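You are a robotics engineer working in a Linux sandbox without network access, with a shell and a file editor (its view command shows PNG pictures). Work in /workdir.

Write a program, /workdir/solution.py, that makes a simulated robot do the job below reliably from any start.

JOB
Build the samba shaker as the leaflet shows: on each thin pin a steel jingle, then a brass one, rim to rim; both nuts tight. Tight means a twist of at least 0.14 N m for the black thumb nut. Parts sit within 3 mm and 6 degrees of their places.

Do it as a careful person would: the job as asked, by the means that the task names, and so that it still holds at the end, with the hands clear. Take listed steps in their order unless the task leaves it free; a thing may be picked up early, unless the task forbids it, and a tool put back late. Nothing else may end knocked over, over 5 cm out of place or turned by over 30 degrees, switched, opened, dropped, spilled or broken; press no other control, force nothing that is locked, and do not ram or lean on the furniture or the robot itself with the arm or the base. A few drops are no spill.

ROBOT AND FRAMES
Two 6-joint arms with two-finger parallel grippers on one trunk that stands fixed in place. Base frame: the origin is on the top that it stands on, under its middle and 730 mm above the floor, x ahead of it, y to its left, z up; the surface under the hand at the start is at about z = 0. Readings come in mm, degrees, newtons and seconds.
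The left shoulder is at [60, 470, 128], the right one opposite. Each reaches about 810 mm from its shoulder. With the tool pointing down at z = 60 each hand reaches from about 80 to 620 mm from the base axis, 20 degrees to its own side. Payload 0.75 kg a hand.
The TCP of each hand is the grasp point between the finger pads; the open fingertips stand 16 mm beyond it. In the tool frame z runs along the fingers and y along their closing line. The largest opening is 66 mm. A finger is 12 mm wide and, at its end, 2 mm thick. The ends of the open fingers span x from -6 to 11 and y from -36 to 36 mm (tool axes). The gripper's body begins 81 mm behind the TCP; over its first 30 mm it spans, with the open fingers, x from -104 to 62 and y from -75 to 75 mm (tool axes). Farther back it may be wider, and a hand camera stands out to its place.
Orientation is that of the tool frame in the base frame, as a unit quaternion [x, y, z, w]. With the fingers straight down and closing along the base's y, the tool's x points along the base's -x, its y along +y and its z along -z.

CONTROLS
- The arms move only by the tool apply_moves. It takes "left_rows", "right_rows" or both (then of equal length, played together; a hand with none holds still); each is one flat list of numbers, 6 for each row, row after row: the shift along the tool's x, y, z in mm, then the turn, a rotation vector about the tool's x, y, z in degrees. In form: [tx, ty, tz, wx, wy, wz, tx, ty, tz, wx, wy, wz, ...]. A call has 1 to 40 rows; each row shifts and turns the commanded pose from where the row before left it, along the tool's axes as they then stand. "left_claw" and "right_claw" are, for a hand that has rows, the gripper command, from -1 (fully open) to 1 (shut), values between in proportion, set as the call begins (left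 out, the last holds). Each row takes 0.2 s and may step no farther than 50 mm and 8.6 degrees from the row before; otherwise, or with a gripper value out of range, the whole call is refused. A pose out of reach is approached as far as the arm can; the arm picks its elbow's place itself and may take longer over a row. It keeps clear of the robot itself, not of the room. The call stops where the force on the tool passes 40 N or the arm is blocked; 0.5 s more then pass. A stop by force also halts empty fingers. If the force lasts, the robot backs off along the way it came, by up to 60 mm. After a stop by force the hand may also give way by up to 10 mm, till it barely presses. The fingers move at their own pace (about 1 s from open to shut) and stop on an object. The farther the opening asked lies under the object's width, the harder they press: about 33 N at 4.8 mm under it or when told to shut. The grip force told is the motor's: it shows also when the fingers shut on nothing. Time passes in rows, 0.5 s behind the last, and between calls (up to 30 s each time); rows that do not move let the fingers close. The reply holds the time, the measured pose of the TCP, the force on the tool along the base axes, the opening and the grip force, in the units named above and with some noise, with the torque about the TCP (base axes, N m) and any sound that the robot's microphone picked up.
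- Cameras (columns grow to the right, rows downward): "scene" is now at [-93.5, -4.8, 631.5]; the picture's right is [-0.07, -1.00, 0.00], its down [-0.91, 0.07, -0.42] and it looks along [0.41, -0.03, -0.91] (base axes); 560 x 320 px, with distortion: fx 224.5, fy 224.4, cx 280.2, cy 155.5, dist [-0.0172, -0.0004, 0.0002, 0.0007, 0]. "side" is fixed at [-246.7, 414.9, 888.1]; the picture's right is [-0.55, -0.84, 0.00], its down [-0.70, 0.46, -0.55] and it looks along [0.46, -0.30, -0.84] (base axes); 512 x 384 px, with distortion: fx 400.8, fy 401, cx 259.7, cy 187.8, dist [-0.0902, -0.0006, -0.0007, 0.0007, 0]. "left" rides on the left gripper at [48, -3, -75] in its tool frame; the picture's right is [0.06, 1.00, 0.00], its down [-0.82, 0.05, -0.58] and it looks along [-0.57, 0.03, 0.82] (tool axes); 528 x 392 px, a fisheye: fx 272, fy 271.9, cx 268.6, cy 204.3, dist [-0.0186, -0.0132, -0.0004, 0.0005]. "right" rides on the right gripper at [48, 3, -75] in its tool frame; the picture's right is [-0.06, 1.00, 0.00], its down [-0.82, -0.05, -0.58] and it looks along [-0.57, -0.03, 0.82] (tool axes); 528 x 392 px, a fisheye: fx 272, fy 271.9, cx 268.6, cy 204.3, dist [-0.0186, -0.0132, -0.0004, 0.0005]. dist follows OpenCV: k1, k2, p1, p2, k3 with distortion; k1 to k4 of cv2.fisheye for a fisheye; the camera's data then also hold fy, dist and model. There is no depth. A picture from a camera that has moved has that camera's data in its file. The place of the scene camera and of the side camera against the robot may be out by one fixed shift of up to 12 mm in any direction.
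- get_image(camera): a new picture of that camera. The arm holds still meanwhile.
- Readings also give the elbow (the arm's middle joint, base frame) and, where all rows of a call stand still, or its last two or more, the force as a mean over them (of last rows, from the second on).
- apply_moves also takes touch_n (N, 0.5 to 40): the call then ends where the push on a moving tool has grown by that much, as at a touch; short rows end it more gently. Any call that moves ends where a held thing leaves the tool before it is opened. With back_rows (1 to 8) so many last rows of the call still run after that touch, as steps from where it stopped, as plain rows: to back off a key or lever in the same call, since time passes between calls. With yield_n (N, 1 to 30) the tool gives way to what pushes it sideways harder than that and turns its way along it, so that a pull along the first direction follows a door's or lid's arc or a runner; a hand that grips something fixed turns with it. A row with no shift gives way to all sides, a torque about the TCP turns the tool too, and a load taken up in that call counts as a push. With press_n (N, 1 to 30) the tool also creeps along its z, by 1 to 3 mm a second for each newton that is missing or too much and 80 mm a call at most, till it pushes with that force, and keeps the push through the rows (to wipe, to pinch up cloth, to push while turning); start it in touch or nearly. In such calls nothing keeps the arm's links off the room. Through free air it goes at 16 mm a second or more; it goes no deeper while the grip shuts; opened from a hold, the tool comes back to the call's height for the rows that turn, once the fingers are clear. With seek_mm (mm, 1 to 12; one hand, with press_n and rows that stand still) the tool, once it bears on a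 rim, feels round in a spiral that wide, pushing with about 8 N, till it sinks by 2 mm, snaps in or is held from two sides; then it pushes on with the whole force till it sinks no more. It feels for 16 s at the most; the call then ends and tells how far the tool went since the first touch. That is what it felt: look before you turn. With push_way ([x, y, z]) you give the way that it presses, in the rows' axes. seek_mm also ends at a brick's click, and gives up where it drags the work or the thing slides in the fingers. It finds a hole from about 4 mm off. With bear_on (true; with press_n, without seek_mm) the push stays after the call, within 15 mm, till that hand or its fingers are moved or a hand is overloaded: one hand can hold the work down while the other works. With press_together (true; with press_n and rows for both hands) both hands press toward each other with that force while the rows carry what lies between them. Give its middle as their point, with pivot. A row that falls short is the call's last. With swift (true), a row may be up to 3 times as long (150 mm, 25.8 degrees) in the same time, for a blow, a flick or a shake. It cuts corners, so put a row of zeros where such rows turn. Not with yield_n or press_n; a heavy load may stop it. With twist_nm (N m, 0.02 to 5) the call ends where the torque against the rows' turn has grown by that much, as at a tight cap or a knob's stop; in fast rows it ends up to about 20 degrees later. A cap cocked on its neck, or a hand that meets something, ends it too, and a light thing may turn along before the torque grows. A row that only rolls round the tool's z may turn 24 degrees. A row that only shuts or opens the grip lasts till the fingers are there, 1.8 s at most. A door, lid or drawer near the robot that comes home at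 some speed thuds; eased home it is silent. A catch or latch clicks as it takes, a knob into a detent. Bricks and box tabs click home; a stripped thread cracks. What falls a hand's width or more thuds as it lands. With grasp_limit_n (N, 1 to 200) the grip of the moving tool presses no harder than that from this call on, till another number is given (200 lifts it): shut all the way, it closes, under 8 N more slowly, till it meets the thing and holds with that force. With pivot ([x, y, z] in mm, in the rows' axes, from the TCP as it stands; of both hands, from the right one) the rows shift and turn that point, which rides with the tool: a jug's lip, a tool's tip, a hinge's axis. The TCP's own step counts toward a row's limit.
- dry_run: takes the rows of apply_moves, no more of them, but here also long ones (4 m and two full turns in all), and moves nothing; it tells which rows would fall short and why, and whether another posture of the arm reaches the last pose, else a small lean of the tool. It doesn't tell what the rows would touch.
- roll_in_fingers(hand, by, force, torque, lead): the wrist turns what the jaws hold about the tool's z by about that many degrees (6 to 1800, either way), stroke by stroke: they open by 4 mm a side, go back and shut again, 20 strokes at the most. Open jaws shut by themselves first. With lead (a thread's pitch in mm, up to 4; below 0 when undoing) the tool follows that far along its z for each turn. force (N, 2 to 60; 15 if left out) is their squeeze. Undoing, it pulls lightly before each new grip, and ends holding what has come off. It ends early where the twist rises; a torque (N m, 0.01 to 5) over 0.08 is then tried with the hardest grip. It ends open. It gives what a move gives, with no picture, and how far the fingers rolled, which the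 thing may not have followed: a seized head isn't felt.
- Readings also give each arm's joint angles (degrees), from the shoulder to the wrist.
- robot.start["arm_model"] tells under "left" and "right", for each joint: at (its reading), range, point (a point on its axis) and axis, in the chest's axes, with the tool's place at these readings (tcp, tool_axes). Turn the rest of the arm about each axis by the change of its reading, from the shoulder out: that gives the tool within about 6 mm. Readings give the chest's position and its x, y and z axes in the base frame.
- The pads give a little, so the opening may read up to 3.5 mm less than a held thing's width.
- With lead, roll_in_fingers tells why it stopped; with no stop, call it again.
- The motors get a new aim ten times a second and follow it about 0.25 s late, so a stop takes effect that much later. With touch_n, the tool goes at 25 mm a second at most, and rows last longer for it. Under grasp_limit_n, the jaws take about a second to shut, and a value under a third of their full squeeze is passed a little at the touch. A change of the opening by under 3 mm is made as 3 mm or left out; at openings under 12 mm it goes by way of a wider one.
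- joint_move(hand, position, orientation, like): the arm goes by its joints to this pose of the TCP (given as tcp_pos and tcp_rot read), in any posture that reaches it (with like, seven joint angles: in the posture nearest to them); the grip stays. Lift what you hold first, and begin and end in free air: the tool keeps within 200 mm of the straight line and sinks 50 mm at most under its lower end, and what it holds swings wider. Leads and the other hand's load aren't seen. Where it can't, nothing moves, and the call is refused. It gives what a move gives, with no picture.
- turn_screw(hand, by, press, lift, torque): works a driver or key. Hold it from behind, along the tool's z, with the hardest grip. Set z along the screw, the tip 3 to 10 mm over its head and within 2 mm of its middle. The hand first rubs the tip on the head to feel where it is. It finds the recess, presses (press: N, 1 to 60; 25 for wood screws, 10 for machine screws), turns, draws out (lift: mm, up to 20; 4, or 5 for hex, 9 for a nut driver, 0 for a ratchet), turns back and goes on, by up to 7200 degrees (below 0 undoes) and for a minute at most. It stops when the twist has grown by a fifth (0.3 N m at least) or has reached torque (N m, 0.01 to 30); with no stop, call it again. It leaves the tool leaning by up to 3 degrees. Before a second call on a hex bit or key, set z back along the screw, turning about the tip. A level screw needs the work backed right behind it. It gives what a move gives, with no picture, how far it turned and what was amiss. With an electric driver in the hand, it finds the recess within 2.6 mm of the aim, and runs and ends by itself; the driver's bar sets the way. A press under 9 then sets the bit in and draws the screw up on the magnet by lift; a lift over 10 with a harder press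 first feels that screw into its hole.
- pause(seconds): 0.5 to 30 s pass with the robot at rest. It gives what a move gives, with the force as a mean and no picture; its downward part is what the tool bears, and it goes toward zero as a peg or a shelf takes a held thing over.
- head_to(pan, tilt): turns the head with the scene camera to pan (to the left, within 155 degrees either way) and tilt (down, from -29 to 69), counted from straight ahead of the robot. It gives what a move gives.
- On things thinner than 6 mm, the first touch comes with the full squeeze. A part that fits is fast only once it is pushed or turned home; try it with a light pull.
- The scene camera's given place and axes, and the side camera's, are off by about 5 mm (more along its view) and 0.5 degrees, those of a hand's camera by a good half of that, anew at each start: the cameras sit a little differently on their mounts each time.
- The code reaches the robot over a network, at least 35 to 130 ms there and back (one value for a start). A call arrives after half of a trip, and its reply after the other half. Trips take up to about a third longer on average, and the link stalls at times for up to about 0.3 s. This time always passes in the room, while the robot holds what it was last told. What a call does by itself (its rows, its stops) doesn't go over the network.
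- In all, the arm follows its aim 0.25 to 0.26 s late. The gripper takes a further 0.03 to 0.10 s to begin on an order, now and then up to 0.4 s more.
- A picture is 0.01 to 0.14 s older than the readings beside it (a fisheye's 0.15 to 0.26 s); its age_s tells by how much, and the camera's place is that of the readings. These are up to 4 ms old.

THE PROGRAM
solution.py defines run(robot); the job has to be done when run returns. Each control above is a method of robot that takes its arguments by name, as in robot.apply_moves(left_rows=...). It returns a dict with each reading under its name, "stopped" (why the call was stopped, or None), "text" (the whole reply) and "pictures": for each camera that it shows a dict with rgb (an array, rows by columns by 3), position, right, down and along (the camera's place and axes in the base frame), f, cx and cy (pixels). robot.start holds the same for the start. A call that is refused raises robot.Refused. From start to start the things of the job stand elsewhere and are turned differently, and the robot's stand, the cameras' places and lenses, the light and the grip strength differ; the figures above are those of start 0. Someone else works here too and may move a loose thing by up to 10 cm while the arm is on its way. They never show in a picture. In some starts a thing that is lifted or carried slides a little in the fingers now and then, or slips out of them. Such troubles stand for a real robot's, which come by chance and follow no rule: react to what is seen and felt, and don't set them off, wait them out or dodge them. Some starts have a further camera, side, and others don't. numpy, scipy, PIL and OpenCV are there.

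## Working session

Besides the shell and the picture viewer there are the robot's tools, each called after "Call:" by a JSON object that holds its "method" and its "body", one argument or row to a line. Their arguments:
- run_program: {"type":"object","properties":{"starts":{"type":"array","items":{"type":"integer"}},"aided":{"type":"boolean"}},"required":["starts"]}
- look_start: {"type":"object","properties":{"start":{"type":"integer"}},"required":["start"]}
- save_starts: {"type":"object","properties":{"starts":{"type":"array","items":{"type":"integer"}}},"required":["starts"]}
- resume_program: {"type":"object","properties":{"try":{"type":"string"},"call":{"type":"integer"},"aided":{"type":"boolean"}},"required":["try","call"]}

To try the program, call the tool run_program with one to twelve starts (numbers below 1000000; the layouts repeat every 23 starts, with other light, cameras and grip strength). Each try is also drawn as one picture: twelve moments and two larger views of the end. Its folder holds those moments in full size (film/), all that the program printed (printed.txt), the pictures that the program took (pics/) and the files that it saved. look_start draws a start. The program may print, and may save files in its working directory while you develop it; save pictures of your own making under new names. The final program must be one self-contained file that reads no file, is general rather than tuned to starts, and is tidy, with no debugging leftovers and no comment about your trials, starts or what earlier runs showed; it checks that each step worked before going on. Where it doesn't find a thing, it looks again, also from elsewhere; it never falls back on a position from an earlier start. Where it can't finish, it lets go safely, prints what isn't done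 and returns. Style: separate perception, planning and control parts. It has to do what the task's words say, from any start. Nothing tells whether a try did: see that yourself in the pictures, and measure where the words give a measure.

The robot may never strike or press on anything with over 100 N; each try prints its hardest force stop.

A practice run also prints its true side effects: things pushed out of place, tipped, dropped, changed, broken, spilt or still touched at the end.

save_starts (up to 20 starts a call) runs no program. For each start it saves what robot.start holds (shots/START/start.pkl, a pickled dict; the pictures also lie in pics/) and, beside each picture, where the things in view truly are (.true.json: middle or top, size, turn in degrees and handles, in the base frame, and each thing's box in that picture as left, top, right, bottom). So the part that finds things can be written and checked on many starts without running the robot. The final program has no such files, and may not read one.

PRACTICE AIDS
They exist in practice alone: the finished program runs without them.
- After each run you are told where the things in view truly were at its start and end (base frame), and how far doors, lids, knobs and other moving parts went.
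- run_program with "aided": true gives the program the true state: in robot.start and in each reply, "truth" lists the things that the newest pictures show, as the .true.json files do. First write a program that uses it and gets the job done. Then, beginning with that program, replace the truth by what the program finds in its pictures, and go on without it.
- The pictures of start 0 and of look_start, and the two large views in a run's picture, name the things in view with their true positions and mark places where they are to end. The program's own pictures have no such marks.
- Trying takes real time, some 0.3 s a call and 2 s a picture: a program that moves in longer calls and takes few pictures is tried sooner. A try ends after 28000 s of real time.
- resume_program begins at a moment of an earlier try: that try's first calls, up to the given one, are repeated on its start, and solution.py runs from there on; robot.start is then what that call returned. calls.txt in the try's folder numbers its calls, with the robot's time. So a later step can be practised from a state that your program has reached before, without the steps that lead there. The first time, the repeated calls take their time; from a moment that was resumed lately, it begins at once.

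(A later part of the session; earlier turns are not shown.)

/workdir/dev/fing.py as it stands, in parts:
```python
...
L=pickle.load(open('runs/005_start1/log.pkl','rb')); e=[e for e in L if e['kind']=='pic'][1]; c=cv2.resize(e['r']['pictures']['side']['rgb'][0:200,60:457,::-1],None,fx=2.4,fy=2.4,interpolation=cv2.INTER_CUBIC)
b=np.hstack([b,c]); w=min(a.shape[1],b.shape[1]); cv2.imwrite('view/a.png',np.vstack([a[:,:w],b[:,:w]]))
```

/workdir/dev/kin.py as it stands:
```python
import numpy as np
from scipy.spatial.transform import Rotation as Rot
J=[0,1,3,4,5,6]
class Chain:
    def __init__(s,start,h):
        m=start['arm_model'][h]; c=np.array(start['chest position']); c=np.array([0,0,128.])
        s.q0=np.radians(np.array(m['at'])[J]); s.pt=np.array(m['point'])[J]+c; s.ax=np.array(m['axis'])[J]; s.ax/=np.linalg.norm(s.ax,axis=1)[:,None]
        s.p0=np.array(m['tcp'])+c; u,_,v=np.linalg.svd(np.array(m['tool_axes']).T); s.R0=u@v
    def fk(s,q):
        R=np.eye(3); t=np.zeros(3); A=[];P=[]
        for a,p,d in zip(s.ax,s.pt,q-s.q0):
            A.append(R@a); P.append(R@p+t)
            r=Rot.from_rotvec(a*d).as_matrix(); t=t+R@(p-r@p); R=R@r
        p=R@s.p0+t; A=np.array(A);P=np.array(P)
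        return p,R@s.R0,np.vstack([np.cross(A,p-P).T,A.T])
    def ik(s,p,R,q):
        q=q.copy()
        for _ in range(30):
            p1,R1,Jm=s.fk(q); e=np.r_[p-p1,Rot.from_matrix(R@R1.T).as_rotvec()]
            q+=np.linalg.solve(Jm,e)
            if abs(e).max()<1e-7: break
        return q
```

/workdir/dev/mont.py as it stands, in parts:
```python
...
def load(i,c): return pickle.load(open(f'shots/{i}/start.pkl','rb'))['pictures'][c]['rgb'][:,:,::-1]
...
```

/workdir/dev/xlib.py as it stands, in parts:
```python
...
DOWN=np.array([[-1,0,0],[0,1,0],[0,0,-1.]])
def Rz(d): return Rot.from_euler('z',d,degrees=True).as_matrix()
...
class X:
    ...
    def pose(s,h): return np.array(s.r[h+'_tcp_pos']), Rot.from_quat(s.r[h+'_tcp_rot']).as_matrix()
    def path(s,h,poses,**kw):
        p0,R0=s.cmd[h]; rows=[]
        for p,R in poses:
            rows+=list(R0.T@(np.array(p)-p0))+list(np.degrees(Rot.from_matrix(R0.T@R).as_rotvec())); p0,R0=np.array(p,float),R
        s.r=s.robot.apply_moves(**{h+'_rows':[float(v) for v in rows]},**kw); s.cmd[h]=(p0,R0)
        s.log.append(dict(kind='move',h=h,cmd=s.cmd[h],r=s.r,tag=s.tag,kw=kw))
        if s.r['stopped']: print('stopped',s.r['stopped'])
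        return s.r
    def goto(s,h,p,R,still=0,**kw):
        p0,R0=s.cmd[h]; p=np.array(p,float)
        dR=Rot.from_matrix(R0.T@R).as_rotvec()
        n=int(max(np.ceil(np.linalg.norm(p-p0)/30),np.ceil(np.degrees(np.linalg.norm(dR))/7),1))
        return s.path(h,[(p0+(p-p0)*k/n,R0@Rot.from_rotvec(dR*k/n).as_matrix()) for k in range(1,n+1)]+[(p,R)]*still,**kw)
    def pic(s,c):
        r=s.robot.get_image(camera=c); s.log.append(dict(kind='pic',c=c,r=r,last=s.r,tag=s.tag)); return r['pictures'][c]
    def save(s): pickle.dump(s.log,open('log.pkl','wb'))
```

```bash
cd /workdir; cat dev/xlib.py dev/kin.py > solution.py; cat >> solution.py <<'E'
def run(robot):
    np.set_printoptions(precision=2,suppress=True,linewidth=200)
    x=X(robot); h='right'; C=Chain(robot.start,h)
    def qm():
        return C.ik(*x.pose(h),np.radians(np.array(x.r[h+'_joint angles'])[J]))
    R=Rz(70)@DOWN; p=np.array([170,20,110.])
    x.goto(h,p+[0,-60,40],R); x.goto(h,p,R,still=2)
    for j in range(6):
        q0=C.ik(*x.cmd[h],qm()); x.tag='j%d'%j; w=(.7,1.3,1.3,1.3,.7,1.3)[j]
        for v in list(np.arange(w-.1,w+.75,.04))+list(np.arange(w+.7,-w-.5,-.12))+[0]:
            q=q0.copy(); q[j]+=np.radians(v); pp,RR,_=C.fk(q); x.path(h,[(pp,RR)])
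    x.tag='touch'
    p=np.array([150,-230,40.]); x.goto(h,[150,-230,120],R); x.goto(h,p,R,still=2)
    for z in np.arange(36,-14,-4):
        x.goto(h,[150,-230,z],R); print(z,x.r['right_tcp_pos'],x.r['right_contact_force'],x.r['right_moment']); 
        if z in(36,20,8,-12): x.pic(h)
    x.goto(h,p,R,still=2); print('up',x.r['right_tcp_pos'])
    r=x.goto(h,[150,-230,-20],R,touch_n=4); print(r['text'][:900])
    for k in range(3):
        r=robot.apply_moves(right_rows=[0,0,-10,0,0,0]); print(r['right_tcp_pos'],r['right_contact_force'])
    for k in range(3):
        t=r['t']; r=robot.joint_move(hand=h,position=[150,-230,60+k],orientation=list(Rot.from_matrix(R).as_quat())); print(r['t']-t,r['right_tcp_pos'],r['right_contact_force'],r['stopped'])
    x.save()
E
```

```text
(no output)
```

Call:
{"method": "run_program", "body": {
  "starts": [10]
}}

```text
start 10: the program ran to its end; ended at 262 s after 339 calls; force stops 2, the hardest at 48 N; side effects: none; picture: runs/006_start10/film.png
truly, at the start (base frame, mm): green shaker frame middle [222.0, 99.0, 32.0], turned 95.0 degrees; steel jingle middle [325.0, 270.0, 28.0], turned -89.0 degrees; steel jingle middle [403.0, 271.0, 28.0], turned -89.0 degrees; steel jingle middle [326.0, 192.0, 28.0], turned -89.0 degrees; steel jingle middle [404.0, 193.0, 28.0], turned -89.0 degrees; brass jingle middle [441.0, -272.0, 23.0], turned -84.0 degrees; brass jingle middle [519.0, -263.0, 23.0], turned -84.0 degrees; brass jingle middle [449.0, -349.0, 23.0], turned -84.0 degrees; brass jingle middle [527.0, -341.0, 23.0], turned -84.0 degrees; red spacer middle [357.0, 67.0, 15.0], turned -90.0 degrees; red spacer middle [105.0, -105.0, 15.0], turned 106.0 degrees; red spacer middle [297.0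, -351.0, 15.0], turned -100.0 degrees; yellow top rail middle [339.0, -129.0, 5.0], turned -92.0 degrees; black thumb nut middle [240.0, -468.0, 10.0], turned 99.0 degrees; black thumb nut middle [434.0, -440.0, 10.0], turned -98.0 degrees; jingle peg board middle [364.0, 231.0, 16.0], turned -89.0 degrees
truly, at the end (base frame, mm): green shaker frame middle [222.0, 99.0, 32.0], turned 95.0 degrees; steel jingle middle [325.0, 270.0, 28.0], turned -89.0 degrees; steel jingle middle [403.0, 271.0, 28.0], turned -89.0 degrees; steel jingle middle [326.0, 192.0, 28.0], turned -89.0 degrees; steel jingle middle [404.0, 193.0, 28.0], turned -89.0 degrees; brass jingle middle [441.0, -272.0, 23.0], turned -84.0 degrees; brass jingle middle [519.0, -263.0, 23.0], turned -84.0 degrees; brass jingle middle [449.0, -349.0, 23.0], turned -84.0 degrees; brass jingle middle [527.0, -341.0, 23.0], turned -84.0 degrees; red spacer middle [357.0, 67.0, 15.0], turned -90.0 degrees; red spacer middle [105.0, -105.0, 15.0], turned 106.0 degrees; red spacer middle [297.0, -351.0, 15.0], turned -100.0 degrees; yellow top rail middle [339.0, -129.0, 5.0], turned -92.0 degrees; black thumb nut middle [240.0, -468.0, 10.0], turned 99.0 degrees; black thumb nut middle [434.0, -440.0, 10.0], turned -98.0 degrees; jingle peg board middle [364.0, 231.0, 16.0], turned -89.0 degrees
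-224.6, 35.1] [-0.2, 0.5, 2.2] [-0.06, 0.04, -0.03]
28 [149.7, -225.3, 31.0] [-0.4, 0.7, 2.6] [-0.07, 0.03, -0.05]
24 [149.9, -225.2, 26.8] [0.5, 0.1, 1.0] [-0.06, 0.0, -0.01]
20 [150.1, -225.1, 23.5] [0.5, 0.3, 1.2] [-0.07, 0.05, -0.05]
16 [149.8, -225.6, 19.0] [0.3, 0.5, 1.5] [-0.05, 0.02, 0.02]
12 [149.9, -225.2, 17.1] [-2.4, -1.9, 12.9] [-0.4, -0.24, -0.16]
8 [150.0, -225.2, 17.1] [-4.5, -6.0, 29.7] [-0.9, -0.65, -0.23]
stopped stopped in row 1 (right hand): the force on the tool passed its limit at 48 N (the readings are from after the stop); the commanded pose is now the measured one
4 [149.9, -225.1, 17.1] [0.1, -0.6, 6.6] [-0.19, -0.26, -0.12]
0 [149.9, -225.1, 17.1] [-3.2, -5.1, 15.6] [-0.54, -0.33, -0.19]
-4 [149.9, -225.1, 17.1] [-4.8, -8.8, 31.0] [-1.0, -0.71, -0.35]
stopped stopped in row 1 (right hand): the force on the tool passed its limit at 48 N (the readings are from after the stop); the commanded pose is now the measured one
-8 [149.9, -225.1, 17.1] [-1.6, -1.6, 5.4] [-0.13, -0.24, -0.09]
-12 [149.9, -225.1, 17.2] [-2.8, -4.3, 10.9] [-0.41, -0.28, -0.11]
up [148.8, -228.2, 60.1]
stopped stopped in row 2 (right hand): the force on the tool changed by as much as was asked; the commanded pose now lies on the row's line, as far along as the tool got
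t: 257.7
left_tcp_pos: [330.5, 125.3, 238.3]
left_tcp_rot: [0.003, 1.0, 0.008, -0.006]
left_contact_force: [0.7, -0.5, 0.3]
left_moment: [-0.01, -0.01, 0.0]
left_grip_width: 66.0
left_gripper_force: 0.0
left_joint angles: [51.9, 17.1, 0.0, 65.1, 0.0, 99.0, 51.6]
left_elbow: [149.1, 356.0, 396.9]
right_tcp_pos: [150.3, -223.6, 17.3]
right_tcp_rot: [-0.573, 0.82, 0.006, 0.009]
right_contact_force: [0.9, -0.4, -0.3]
right_moment: [0.04, -0.06, 0.0]
right_grip_width: 66.0
right_gripper_force: 0.0
right_joint angles: [69.9, -2.3, 0.0, 137.6, 0.0, 43.5, -0.1]
right_elbow: [75.9, -424.9, 430.0]
right joints allow a turn about the tool's z of: [170.0, -170.0]
chest position: [-0.0, -0.0, 127.9]
chest axes: [[1.0, 0.0, 0.0], [0.0, 1.0, 0.0], [0.0, 0.0, 1.0]]
head pan, tilt: [-7.3, 57.3]
stops so far: 2, the hardest at 48 N
stopped in row 2 (right hand): the force on the tool changed by as much as
[148.5, -228.1, 22.6] [-0.7, 0.0, -3.1]
[148.2, -229.0, 31.4] [-1.1, -0.7, -2.5]
[148.4, -229.2, 42.1] [0.7, -0.8, -2.8]
0.8000000000000114 [146.5, -235.4, 52.2] [0.0, -0.4, -3.0] None
0.8000000000000114 [146.6, -235.5, 53.3] [-0.3, 1.5, -2.5] None
0.6999999999999886 [146.4, -236.1, 54.5] [-1.2, 0.5, -2.3] None
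```

```bash
cd /workdir; R=$(ls -d runs/*_start10 | tail -1); head -16 $R/printed.txt; cat > dev/a3.py <<E
import pickle,numpy as np,sys,cv2
sys.path.insert(0,'dev')
from kin import *
L=pickle.load(open('$R/log.pkl','rb')); h='right'; C=Chain(L[0]['r'],h)
im=np.full((800,1500,3),255,np.uint8)
for j in range(6):
    D=[]
    for e in L:
        if e['kind']=='move' and e['tag']=='j%d'%j:
            r=e['r']; qr=np.radians(np.array(r[h+'_joint angles'])[J]); qc=C.ik(*e['cmd'],qr); p=np.array(r[h+'_tcp_pos'])
            if not D: q1=qr.copy(); p1=p; Jm=C.fk(qr)[2]; c1=qc[j]
            m=(p-p1)@Jm[:3,j]/(Jm[:3,j]@Jm[:3,j]) if j<5 else qr[j]-q1[j]
            D.append((np.degrees(qc[j]-c1),np.degrees(m)))
    D=np.array(D); o=np.array([(j%3)*500+350,(j//3)*400+170])
    for k in np.arange(-3,1.1,.5): cv2.line(im,(int(o[0]+k*110),o[1]-150),(int(o[0]+k*110),o[1]+200),(220,220,220)); cv2.line(im,(o[0]-330,int(o[1]-(k+1)*110)),(o[0]+120,int(o[1]-(k+1)*110)),(220,220,220))
    for c,m in D: cv2.circle(im,(int(o[0]+c*110),int(o[1]-m*110)),2,(0,0,255),-1)
    cv2.putText(im,'joint %d'%j,(o[0]-300,o[1]-130),0,.6,(0,0,0))
    print(j,np.diff(D[:22,1]).round(2).tolist())
cv2.imwrite('view/a.png',im)
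E
python3 dev/a3.py
```

```text
36 [149.4, -225.2, 39.2] [-0.5, 0.5, 1.5] [-0.06, 0.02, -0.05]
32 [149.8, -224.6, 35.1] [-0.2, 0.5, 2.2] [-0.06, 0.04, -0.03]
28 [149.7, -225.3, 31.0] [-0.4, 0.7, 2.6] [-0.07, 0.03, -0.05]
24 [149.9, -225.2, 26.8] [0.5, 0.1, 1.0] [-0.06, 0.0, -0.01]
20 [150.1, -225.1, 23.5] [0.5, 0.3, 1.2] [-0.07, 0.05, -0.05]
16 [149.8, -225.6, 19.0] [0.3, 0.5, 1.5] [-0.05, 0.02, 0.02]
12 [149.9, -225.2, 17.1] [-2.4, -1.9, 12.9] [-0.4, -0.24, -0.16]
8 [150.0, -225.2, 17.1] [-4.5, -6.0, 29.7] [-0.9, -0.65, -0.23]
stopped stopped in row 1 (right hand): the force on the tool passed its limit at 48 N (the readings are from after the stop); the commanded pose is now the measured one
4 [149.9, -225.1, 17.1] [0.1, -0.6, 6.6] [-0.19, -0.26, -0.12]
0 [149.9, -225.1, 17.1] [-3.2, -5.1, 15.6] [-0.54, -0.33, -0.19]
-4 [149.9, -225.1, 17.1] [-4.8, -8.8, 31.0] [-1.0, -0.71, -0.35]
stopped stopped in row 1 (right hand): the force on the tool passed its limit at 48 N (the readings are from after the stop); the commanded pose is now the measured one
-8 [149.9, -225.1, 17.1] [-1.6, -1.6, 5.4] [-0.13, -0.24, -0.09]
-12 [149.9, -225.1, 17.2] [-2.8, -4.3, 10.9] [-0.41, -0.28, -0.11]
up [148.8, -228.2, 60.1]
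0 [0.01, 0.05, -0.01, 0.05, 0.01, 0.05, 0.02, 0.05, 0.05, 0.01, 0.06, 0.07, 0.05, 0.01, 0.0, 0.05, 0.08, 0.01, 0.04, 0.01, 0.04]
1 [0.02, 0.03, 0.02, 0.01, 0.02, 0.3, 0.01, 0.03, 0.02, 0.02, 0.01, 0.24, 0.01, 0.01, 0.0, 0.02, 0.01, 0.11, 0.02, 0.01, 0.01]
2 [0.05, 0.03, 0.17, 0.02, 0.03, 0.21, 0.07, -0.01, 0.01, -0.03, 0.01, 0.07, 0.01, 0.01, 0.11, 0.02, 0.14, 0.08, 0.02, 0.01, 0.0]
3 [0.03, -0.01, 0.03, 0.02, 0.47, -0.0, 0.0, 0.0, 0.0, 0.03, 0.0, 0.0, -0.0, 0.02, 0.0, -0.0, 0.53, 0.03, -0.0, 0.0, 0.0]
4 [0.03, -0.0, 0.0, -0.0, 0.24, -0.0, 0.0, 0.03, -0.0, 0.01, 0.43, 0.0, 0.0, -0.03, 0.0, 0.0, 0.0, 0.0, 0.34, -0.03, -0.03]
5 [0.0, 0.0, 0.0, 0.0, 0.3, 0.0, 0.0, 0.0, 0.3, 0.0, 0.0, 0.1, 0.0, 0.0, 0.0, 0.0, 0.0, 0.3, 0.0, 0.0, 0.0]
```

View /workdir/view/a.png

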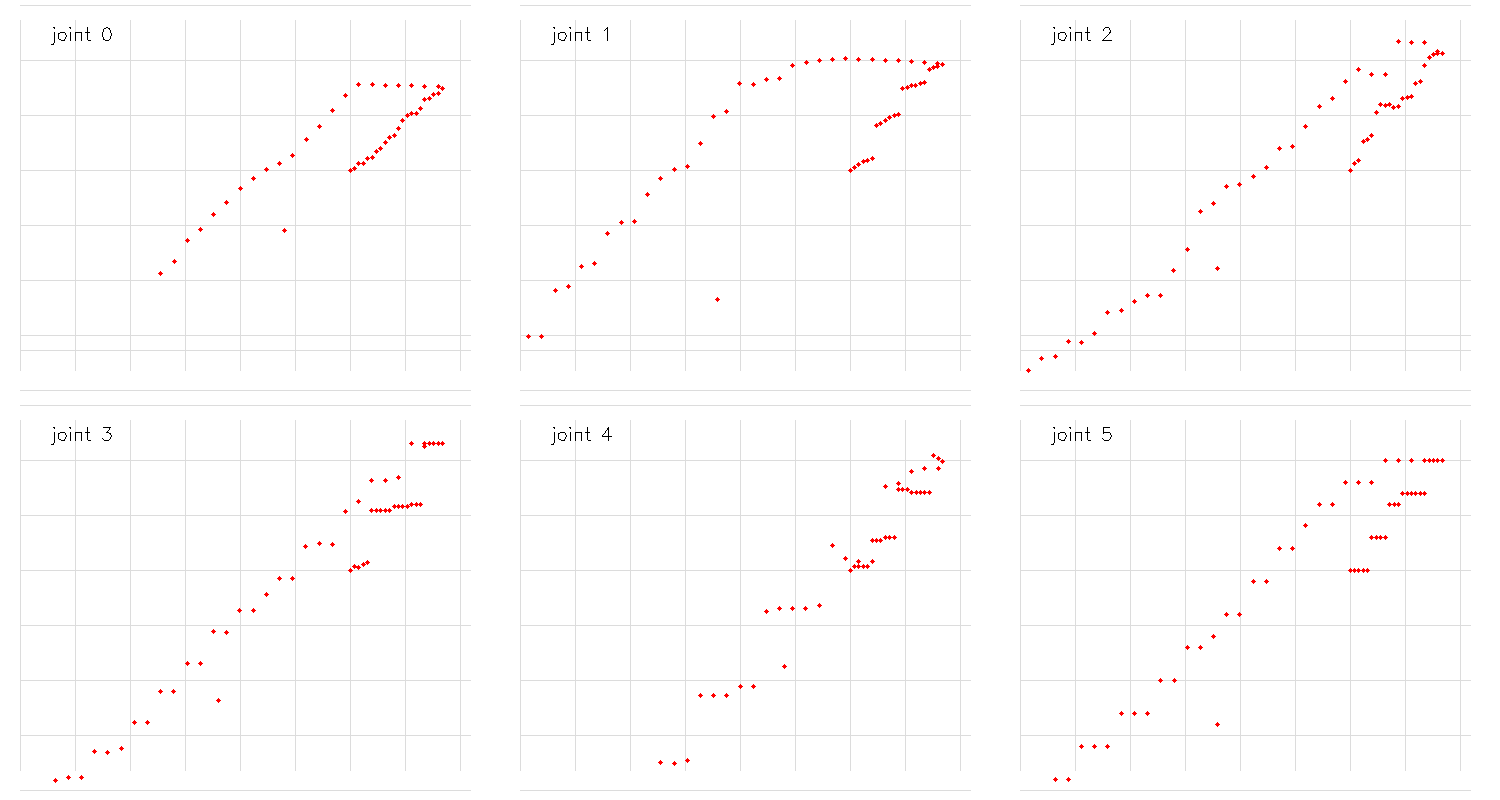

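```bash
cd /workdir; ls; ls dev src runs; cat src/a_geom.py src/b_picture.py
```

```text
dev
pics
runs
shots
solution.py
src
start0
view
dev:
P.py
a1.py
a2.py
a3.py
ba.pkl
ba.py
ba2.py
fing.py
fing2.py
kfit.py
kin.py
m.py
mont.py
rect.py
summ.py
v0.py
xlib.py

runs:
003_start0
004_start0
005_start1
005_start10
006_start10

src:
a_geom.py
b_picture.py
import itertools

import cv2
import numpy as np
from scipy.spatial.transform import Rotation

# ======================================================================================
# GEOMETRY: poses are 4 x 4 matrices, lengths are in mm
# ======================================================================================

UP = np.array([0.0, 0.0, 1.0])


def pose(position=(0, 0, 0), rotation=np.eye(3)):
    result = np.eye(4)
    result[:3, :3], result[:3, 3] = rotation, position
    return result


def turn(vector):
    """Rotation matrix of a rotation vector in radians."""
    return cv2.Rodrigues(np.asarray(vector, float))[0]


def turn_vector(rotation):
    return Rotation.from_matrix(rotation).as_rotvec()


def flat_pose(x, y, yaw=0.0, z=0.0):
    return pose((x, y, z), turn(UP * yaw))


def yaw_of(frame):
    return float(np.arctan2(frame[1, 0], frame[0, 0]))


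def inverse(frame):
    return pose(-frame[:3, :3].T @ frame[:3, 3], frame[:3, :3].T)


def place(frame, points):
    """Points given in a frame, expressed in that frame's parent."""
    return np.asarray(points, float) @ frame[:3, :3].T + frame[:3, 3]


def shifted(frame, shift):
    return pose(frame[:3, 3] + shift, frame[:3, :3])


def stepped(frame, step):
    """The frame after a shift and a turn (six numbers) in its own axes."""
    return frame @ pose(step[:3], turn(step[3:]))


def step_between(a, b):
    relative = inverse(a) @ b
    return np.r_[relative[:3, 3], turn_vector(relative[:3, :3])]


def unit(vectors):
    vectors = np.asarray(vectors, float)
    return vectors / (np.linalg.norm(vectors, axis=-1, keepdims=True) + 1e-12)


def wrapped(angle, period=2 * np.pi):
    return (angle + period / 2) % period - period / 2


def angle_between(a, b):
    return float(np.degrees(np.arccos(np.clip(unit(a) @ unit(b), -1, 1))))


def nearest_rotation(matrix):
    u, _, vt = np.linalg.svd(matrix)
    return u @ vt


# ======================================================================================
# PERCEPTION: pictures, outlines and model fitting
# ======================================================================================


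def ramp(values, low, high):
    return np.clip((values - low) / (high - low), 0, 1)


def sample(image, pixels):
    """Bilinear samples at an (n, m, 2) array of pixel positions."""
    pixels = np.nan_to_num(pixels).astype(np.float32)
    return cv2.remap(image, pixels[..., 0], pixels[..., 1], cv2.INTER_LINEAR,
                     borderMode=cv2.BORDER_REPLICATE)


class Picture:
    """One camera picture: its lens, and how much each pixel looks like each material."""

    def __init__(self, data):
        self.rgb = np.asarray(data["rgb"], np.float32)
        self.size = np.array(self.rgb.shape[1::-1])
        self.focal = np.array([data["f"], data.get("fy", data["f"])])
        self.centre = np.array([data["cx"], data["cy"]])
        self.dist = np.asarray(data.get("dist", np.zeros(5)), float)
        self.fisheye = data.get("model") == "fisheye"
        axes = np.array([data["right"], data["down"], data["along"]]).T
        self.told = pose(data["position"], nearest_rotation(axes))
        self.camera = self.told
        self.lit = np.ones(self.rgb.shape[:2], np.float32)
        if self.fisheye:
            border = (self.rgb.max(2) < 12).astype(np.uint8)
            rows, columns = np.indices(border.shape)
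            border[np.hypot(columns - self.centre[0], rows - self.centre[1]) < 0.97 * self.focal[0]] = 0
            self.lit -= cv2.dilate(border, np.ones((13, 13), np.uint8))
        self.free = self.lit.copy()
        self._classify(self._table_colour())

    def _table_colour(self):
        grid = np.stack(np.meshgrid(*(np.arange(0, n, 4) for n in self.size)), -1).reshape(-1, 2)
        spots, colours = self.on_level(grid, 0), self.rgb[grid[:, 1], grid[:, 0]]
        pale = (colours.min(1) > 0.55 * colours.max(1)) & (colours[:, 1] > 60)
        near = pale & (abs(spots[:, 0] - 150) < 330) & (abs(spots[:, 1]) < 560)
        colours = colours[near if near.sum() > 200 else pale if pale.any() else slice(None)]
        colours = colours[colours[:, 1] >= np.percentile(colours[:, 1], 35)]
        blueness = colours[:, 2] / (colours[:, 1] + 1)
        return np.median(colours[blueness <= np.percentile(blueness, 30) + 0.04], 0)

    def _classify(self, table):
        self.linear = ((self.rgb / table) ** LIGHT_GAMMA).astype(np.float32)
        relative = (cv2.GaussianBlur(self.rgb, (0, 0), 0.7) + 4) / (table + 4)
        red = np.log(relative[..., 0] / relative[..., 1])
        blue = np.log(relative[..., 2] / relative[..., 1])
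        light = relative.max(2)
        seen = ramp(light, 0.14, 0.26)
        dark = ramp(light, 0.55, 0.3)
        self.materials = {
            "green": ramp(red, -0.15, -0.4) * ramp(light, 0.1, 0.2),
            "red": ramp(red, 0.35, 0.65) * ramp(blue, -0.55, -0.35) * seen,
            "yellow": ramp(blue, -0.38, -0.7) * ramp(red, -0.15, 0) * ramp(red, 0.7, 0.55) * seen,
            "wood": ramp(red, 0.1, 0.2) * ramp(red, 0.75, 0.6) * ramp(blue, -0.65, -0.5) * seen,
            "grey": ramp(blue, 0.0, 0.09) * ramp(abs(red), 0.2, 0.12) * ramp(light, 0.3, 0.42),
            "black": dark * ramp(abs(red), 0.35, 0.22) * ramp(blue, -0.3, -0.12),
            "table": ramp(abs(red), 0.14, 0.08) * ramp(blue, 0.1, 0.05) * ramp(blue, -0.3, -0.2)
            * (1 - dark),
        }
        self.materials = {name: image.astype(np.float32) for name, image in self.materials.items()}

    def project(self, points):
        """Pixels of points that are given in the camera's frame."""
        k = self.dist
        if self.fisheye:
            radius = np.hypot(points[..., 0], points[..., 1]) + 1e-9
            angle = np.arctan2(radius, points[..., 2])
            a = np.minimum(angle, 1.4) ** 2
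            bent = angle * (1 + a * (k[0] + a * (k[1] + a * (k[2] + a * k[3]))))
            return points[..., :2] * (bent / radius)[..., None] * self.focal + self.centre
        x, y = (points[..., i] / np.maximum(points[..., 2], 1e-3) for i in (0, 1))
        a = np.minimum(x * x + y * y, 3.0)
        gain = 1 + a * (k[0] + a * (k[1] + a * k[4]))
        bent = np.stack([x * gain + 2 * k[2] * x * y + k[3] * (a + 2 * x * x),
                         y * gain + k[2] * (a + 2 * y * y) + 2 * k[3] * x * y], -1)
        return bent * self.focal + self.centre

    def pixels(self, points):
        """Pixels of points that are given in the base frame."""
        return self.project(place(inverse(self.camera), points))

    def rays(self, pixels):
        """Directions of sight in the base frame for an (n, 2) array of pixels."""
        flat = ((np.asarray(pixels, float) - self.centre) / self.focal).reshape(-1, 2)
        if self.fisheye:
            k, bent = self.dist, np.linalg.norm(flat, axis=1) + 1e-9
            angle = bent
            for _ in range(6):
                a = np.minimum(angle, 1.4) ** 2
                angle = bent / (1 + a * (k[0] + a * (k[1] + a * (k[2] + a * k[3]))))
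            rays = np.c_[flat * (np.sin(angle) / bent)[:, None], np.cos(angle)]
        else:
            flat = cv2.undistortPoints(flat[:, None], np.eye(3), self.dist)[:, 0]
            rays = unit(np.c_[flat, np.ones(len(flat))])
        return rays @ self.camera[:3, :3].T

    def on_level(self, pixels, height):
        """Where the pixels' rays meet a level plane."""
        rays, eye = self.rays(pixels), self.camera[:3, 3]
        return eye + rays * ((height - eye[2]) / np.minimum(rays[:, 2], -1e-3))[:, None]

    def shows(self, pixels):
        """Which pixels lie in the picture and are not hidden."""
        inside = ((pixels > 4) & (pixels < self.size - 5)).all(-1)
        whole = np.clip(np.nan_to_num(pixels).round().astype(int), 0, self.size - 1)
        return inside & (self.free[whole[..., 1], whole[..., 0]] > 0)

    def region(self, shape, where, margin=0):
        """Mask of the pixels that a shape covers, grown or shrunk by a margin in pixels."""
        mask = np.zeros(self.rgb.shape[:2], np.uint8)
        points, _ = shape.silhouette(where, self.camera, 0.02)
        cv2.fillPoly(mask, [np.clip(self.pixels(points), -3000, 3000).round().astype(np.int32)], 1)
        kernel = cv2.getStructuringElement(cv2.MORPH_ELLIPSE, (2 * abs(margin) + 1,) * 2)
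        return (cv2.dilate if margin >= 0 else cv2.erode)(mask, kernel) > 0

    def hide(self, shape, where, margin=3):
        self.free[self.region(shape, where, margin)] = 0


class Shape:
    """A convex body of one material, with round holes (x, y, z, radius) in its top."""

    def __init__(self, vertices, material, holes=()):
        self.vertices = np.asarray(vertices, float)
        self.material, self.holes = material, holes

    def silhouette(self, where, camera, spacing):
        """Points along the outline, about `spacing` radians apart, and their outward normals."""
        eye, vertices = camera[:3, 3], place(where, self.vertices)
        sights = unit(vertices - eye)
        view = -UP if sights[:, 2].max() < -0.05 else unit(sights.mean(0))
        side = unit(np.cross(view, camera[:3, 0]))
        flat = sights @ np.c_[side, np.cross(view, side)] / np.maximum(sights @ view, 0.02)[:, None]
        ring = cv2.convexHull(flat.astype(np.float32), returnPoints=False)[:, 0]
        start, end = ring, np.roll(ring, -1)
        normals = unit(np.cross(sights[start], sights[end]))
        normals *= np.sign(np.einsum("ij,ij->i", normals, vertices[start] - vertices.mean(0)))[:, None]
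        arcs = np.arccos(np.clip(np.einsum("ij,ij->i", sights[start], sights[end]), -1, 1)) + 1e-9
        ends = np.cumsum(arcs)
        count = int(np.clip(ends[-1] / spacing, 24, 400))
        along = (np.arange(count) + 0.5) / count * ends[-1]
        edge = np.searchsorted(ends, along)
        share = 1 - (ends[edge] - along) / arcs[edge]
        ranges = np.linalg.norm(vertices - eye, axis=1)
        near, far = share * ranges[start][edge], (1 - share) * ranges[end][edge]
        weight = (near / (near + far))[:, None]
        return vertices[start][edge] * (1 - weight) + vertices[end][edge] * weight, normals[edge]

    def hole_edges(self, where, camera):
        """Points on the holes' rims, with normals that point away from the material."""
        edges = [circle_edge(where, camera, hole[:3], hole[3], 10) for hole in self.holes]
        return np.vstack([e[0] for e in edges]), -np.vstack([e[1] for e in edges])


def circle_edge(where, camera, centre, radius, count):
    """Points on a circle about a body's z axis, with their outward normals as a camera sees them."""
    angles = np.arange(count) * 2 * np.pi / count
    outward = np.c_[np.cos(angles), np.sin(angles), np.zeros(count)] @ where[:3, :3].T
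    points = place(where, centre) + radius * outward
    normals = unit(np.cross(np.cross(where[:3, 2], outward), points - camera[:3, 3]))
    return points, normals * np.sign(np.einsum("ij,ij->i", normals, outward))[:, None]


def box(half_length, half_width, height, bevel=0.0):
    corners = []
    for x, y, z in itertools.product((-1, 1), (-1, 1), (0, 1)):
        for cut in (1 - np.eye(3)) * bevel:
            corners.append((x * (half_length - cut[0]), y * (half_width - cut[1]), abs(z * height - cut[2])))
    return np.array(corners)


def lathe(*profile):
    angles = np.arange(48) * np.pi / 24
    return np.array([(r * np.cos(a), r * np.sin(a), z) for r, z in profile for a in angles])


def edge_terms(picture, points, normals, where):
    """Pixels and pixel normals of edge points, and how a step of the body moves the edges."""
    pixels = picture.pixels(points)
    slopes = np.stack([picture.pixels(points + 0.01 * axis) - pixels for axis in np.eye(3)], -1) / 0.01
    tangents = np.einsum("nij,nj->ni", slopes, np.cross(normals, points - picture.camera[:3, 3]))
    across = unit(np.c_[-tangents[:, 1], tangents[:, 0]])
    gradient = np.einsum("ni,nij->nj", across, slopes)
    sign = np.sign(np.einsum("nj,nj->n", gradient, normals))[:, None]
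    gradient = (gradient * sign) @ where[:3, :3]
    return pixels, across * sign, np.c_[gradient, np.cross(place(inverse(where), points), gradient)]


def find_edges(picture, material, pixels, across, reach):
    """How far outward of each pixel the material ends, and whether it clearly does."""
    steps = np.arange(-reach - 3, reach + 3.01, 0.5)
    amount = sample(picture.materials[material], pixels[:, None] + steps[:, None] * across[:, None])
    total = np.cumsum(np.c_[np.zeros(len(pixels)), amount], 1)
    k = np.arange(6, len(steps) - 6)
    drop = (total[:, k] - total[:, k - 5] - total[:, k + 6] + total[:, k + 1]) / 5
    best = np.argmax(drop - 0.25 * (steps[k] / reach) ** 2, 1)
    found = drop[np.arange(len(best)), best] > 0.4
    offsets, contrast = sharpen_edges(picture, pixels, across, steps[k][best])
    return offsets, found & (contrast > 0.1)


def sharpen_edges(picture, pixels, across, offsets):
    """Moves each offset to where the colour is halfway between the edge's two sides."""
    window = np.arange(-2.5, 2.51, 0.5)
    for _ in range(3):
        colours = sample(picture.linear, pixels[:, None] + (offsets[:, None] + window)[..., None] * across[:, None])
        outside = colours[:, -2:].mean(1)
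        change = colours[:, :2].mean(1) - outside
        share = np.einsum("nsc,nc->ns", colours - outside[:, None], change) / ((change ** 2).sum(1) + 1e-6)[:, None]
        offsets = offsets + np.clip(np.clip(share[:, 1:-1], -0.1, 1.1).sum(1) * 0.5 - 2.25, -1, 1)
    level = colours.mean(1).sum(1) / 3 + 0.05
    return offsets, np.linalg.norm(change, axis=1) / np.sqrt(level)
```

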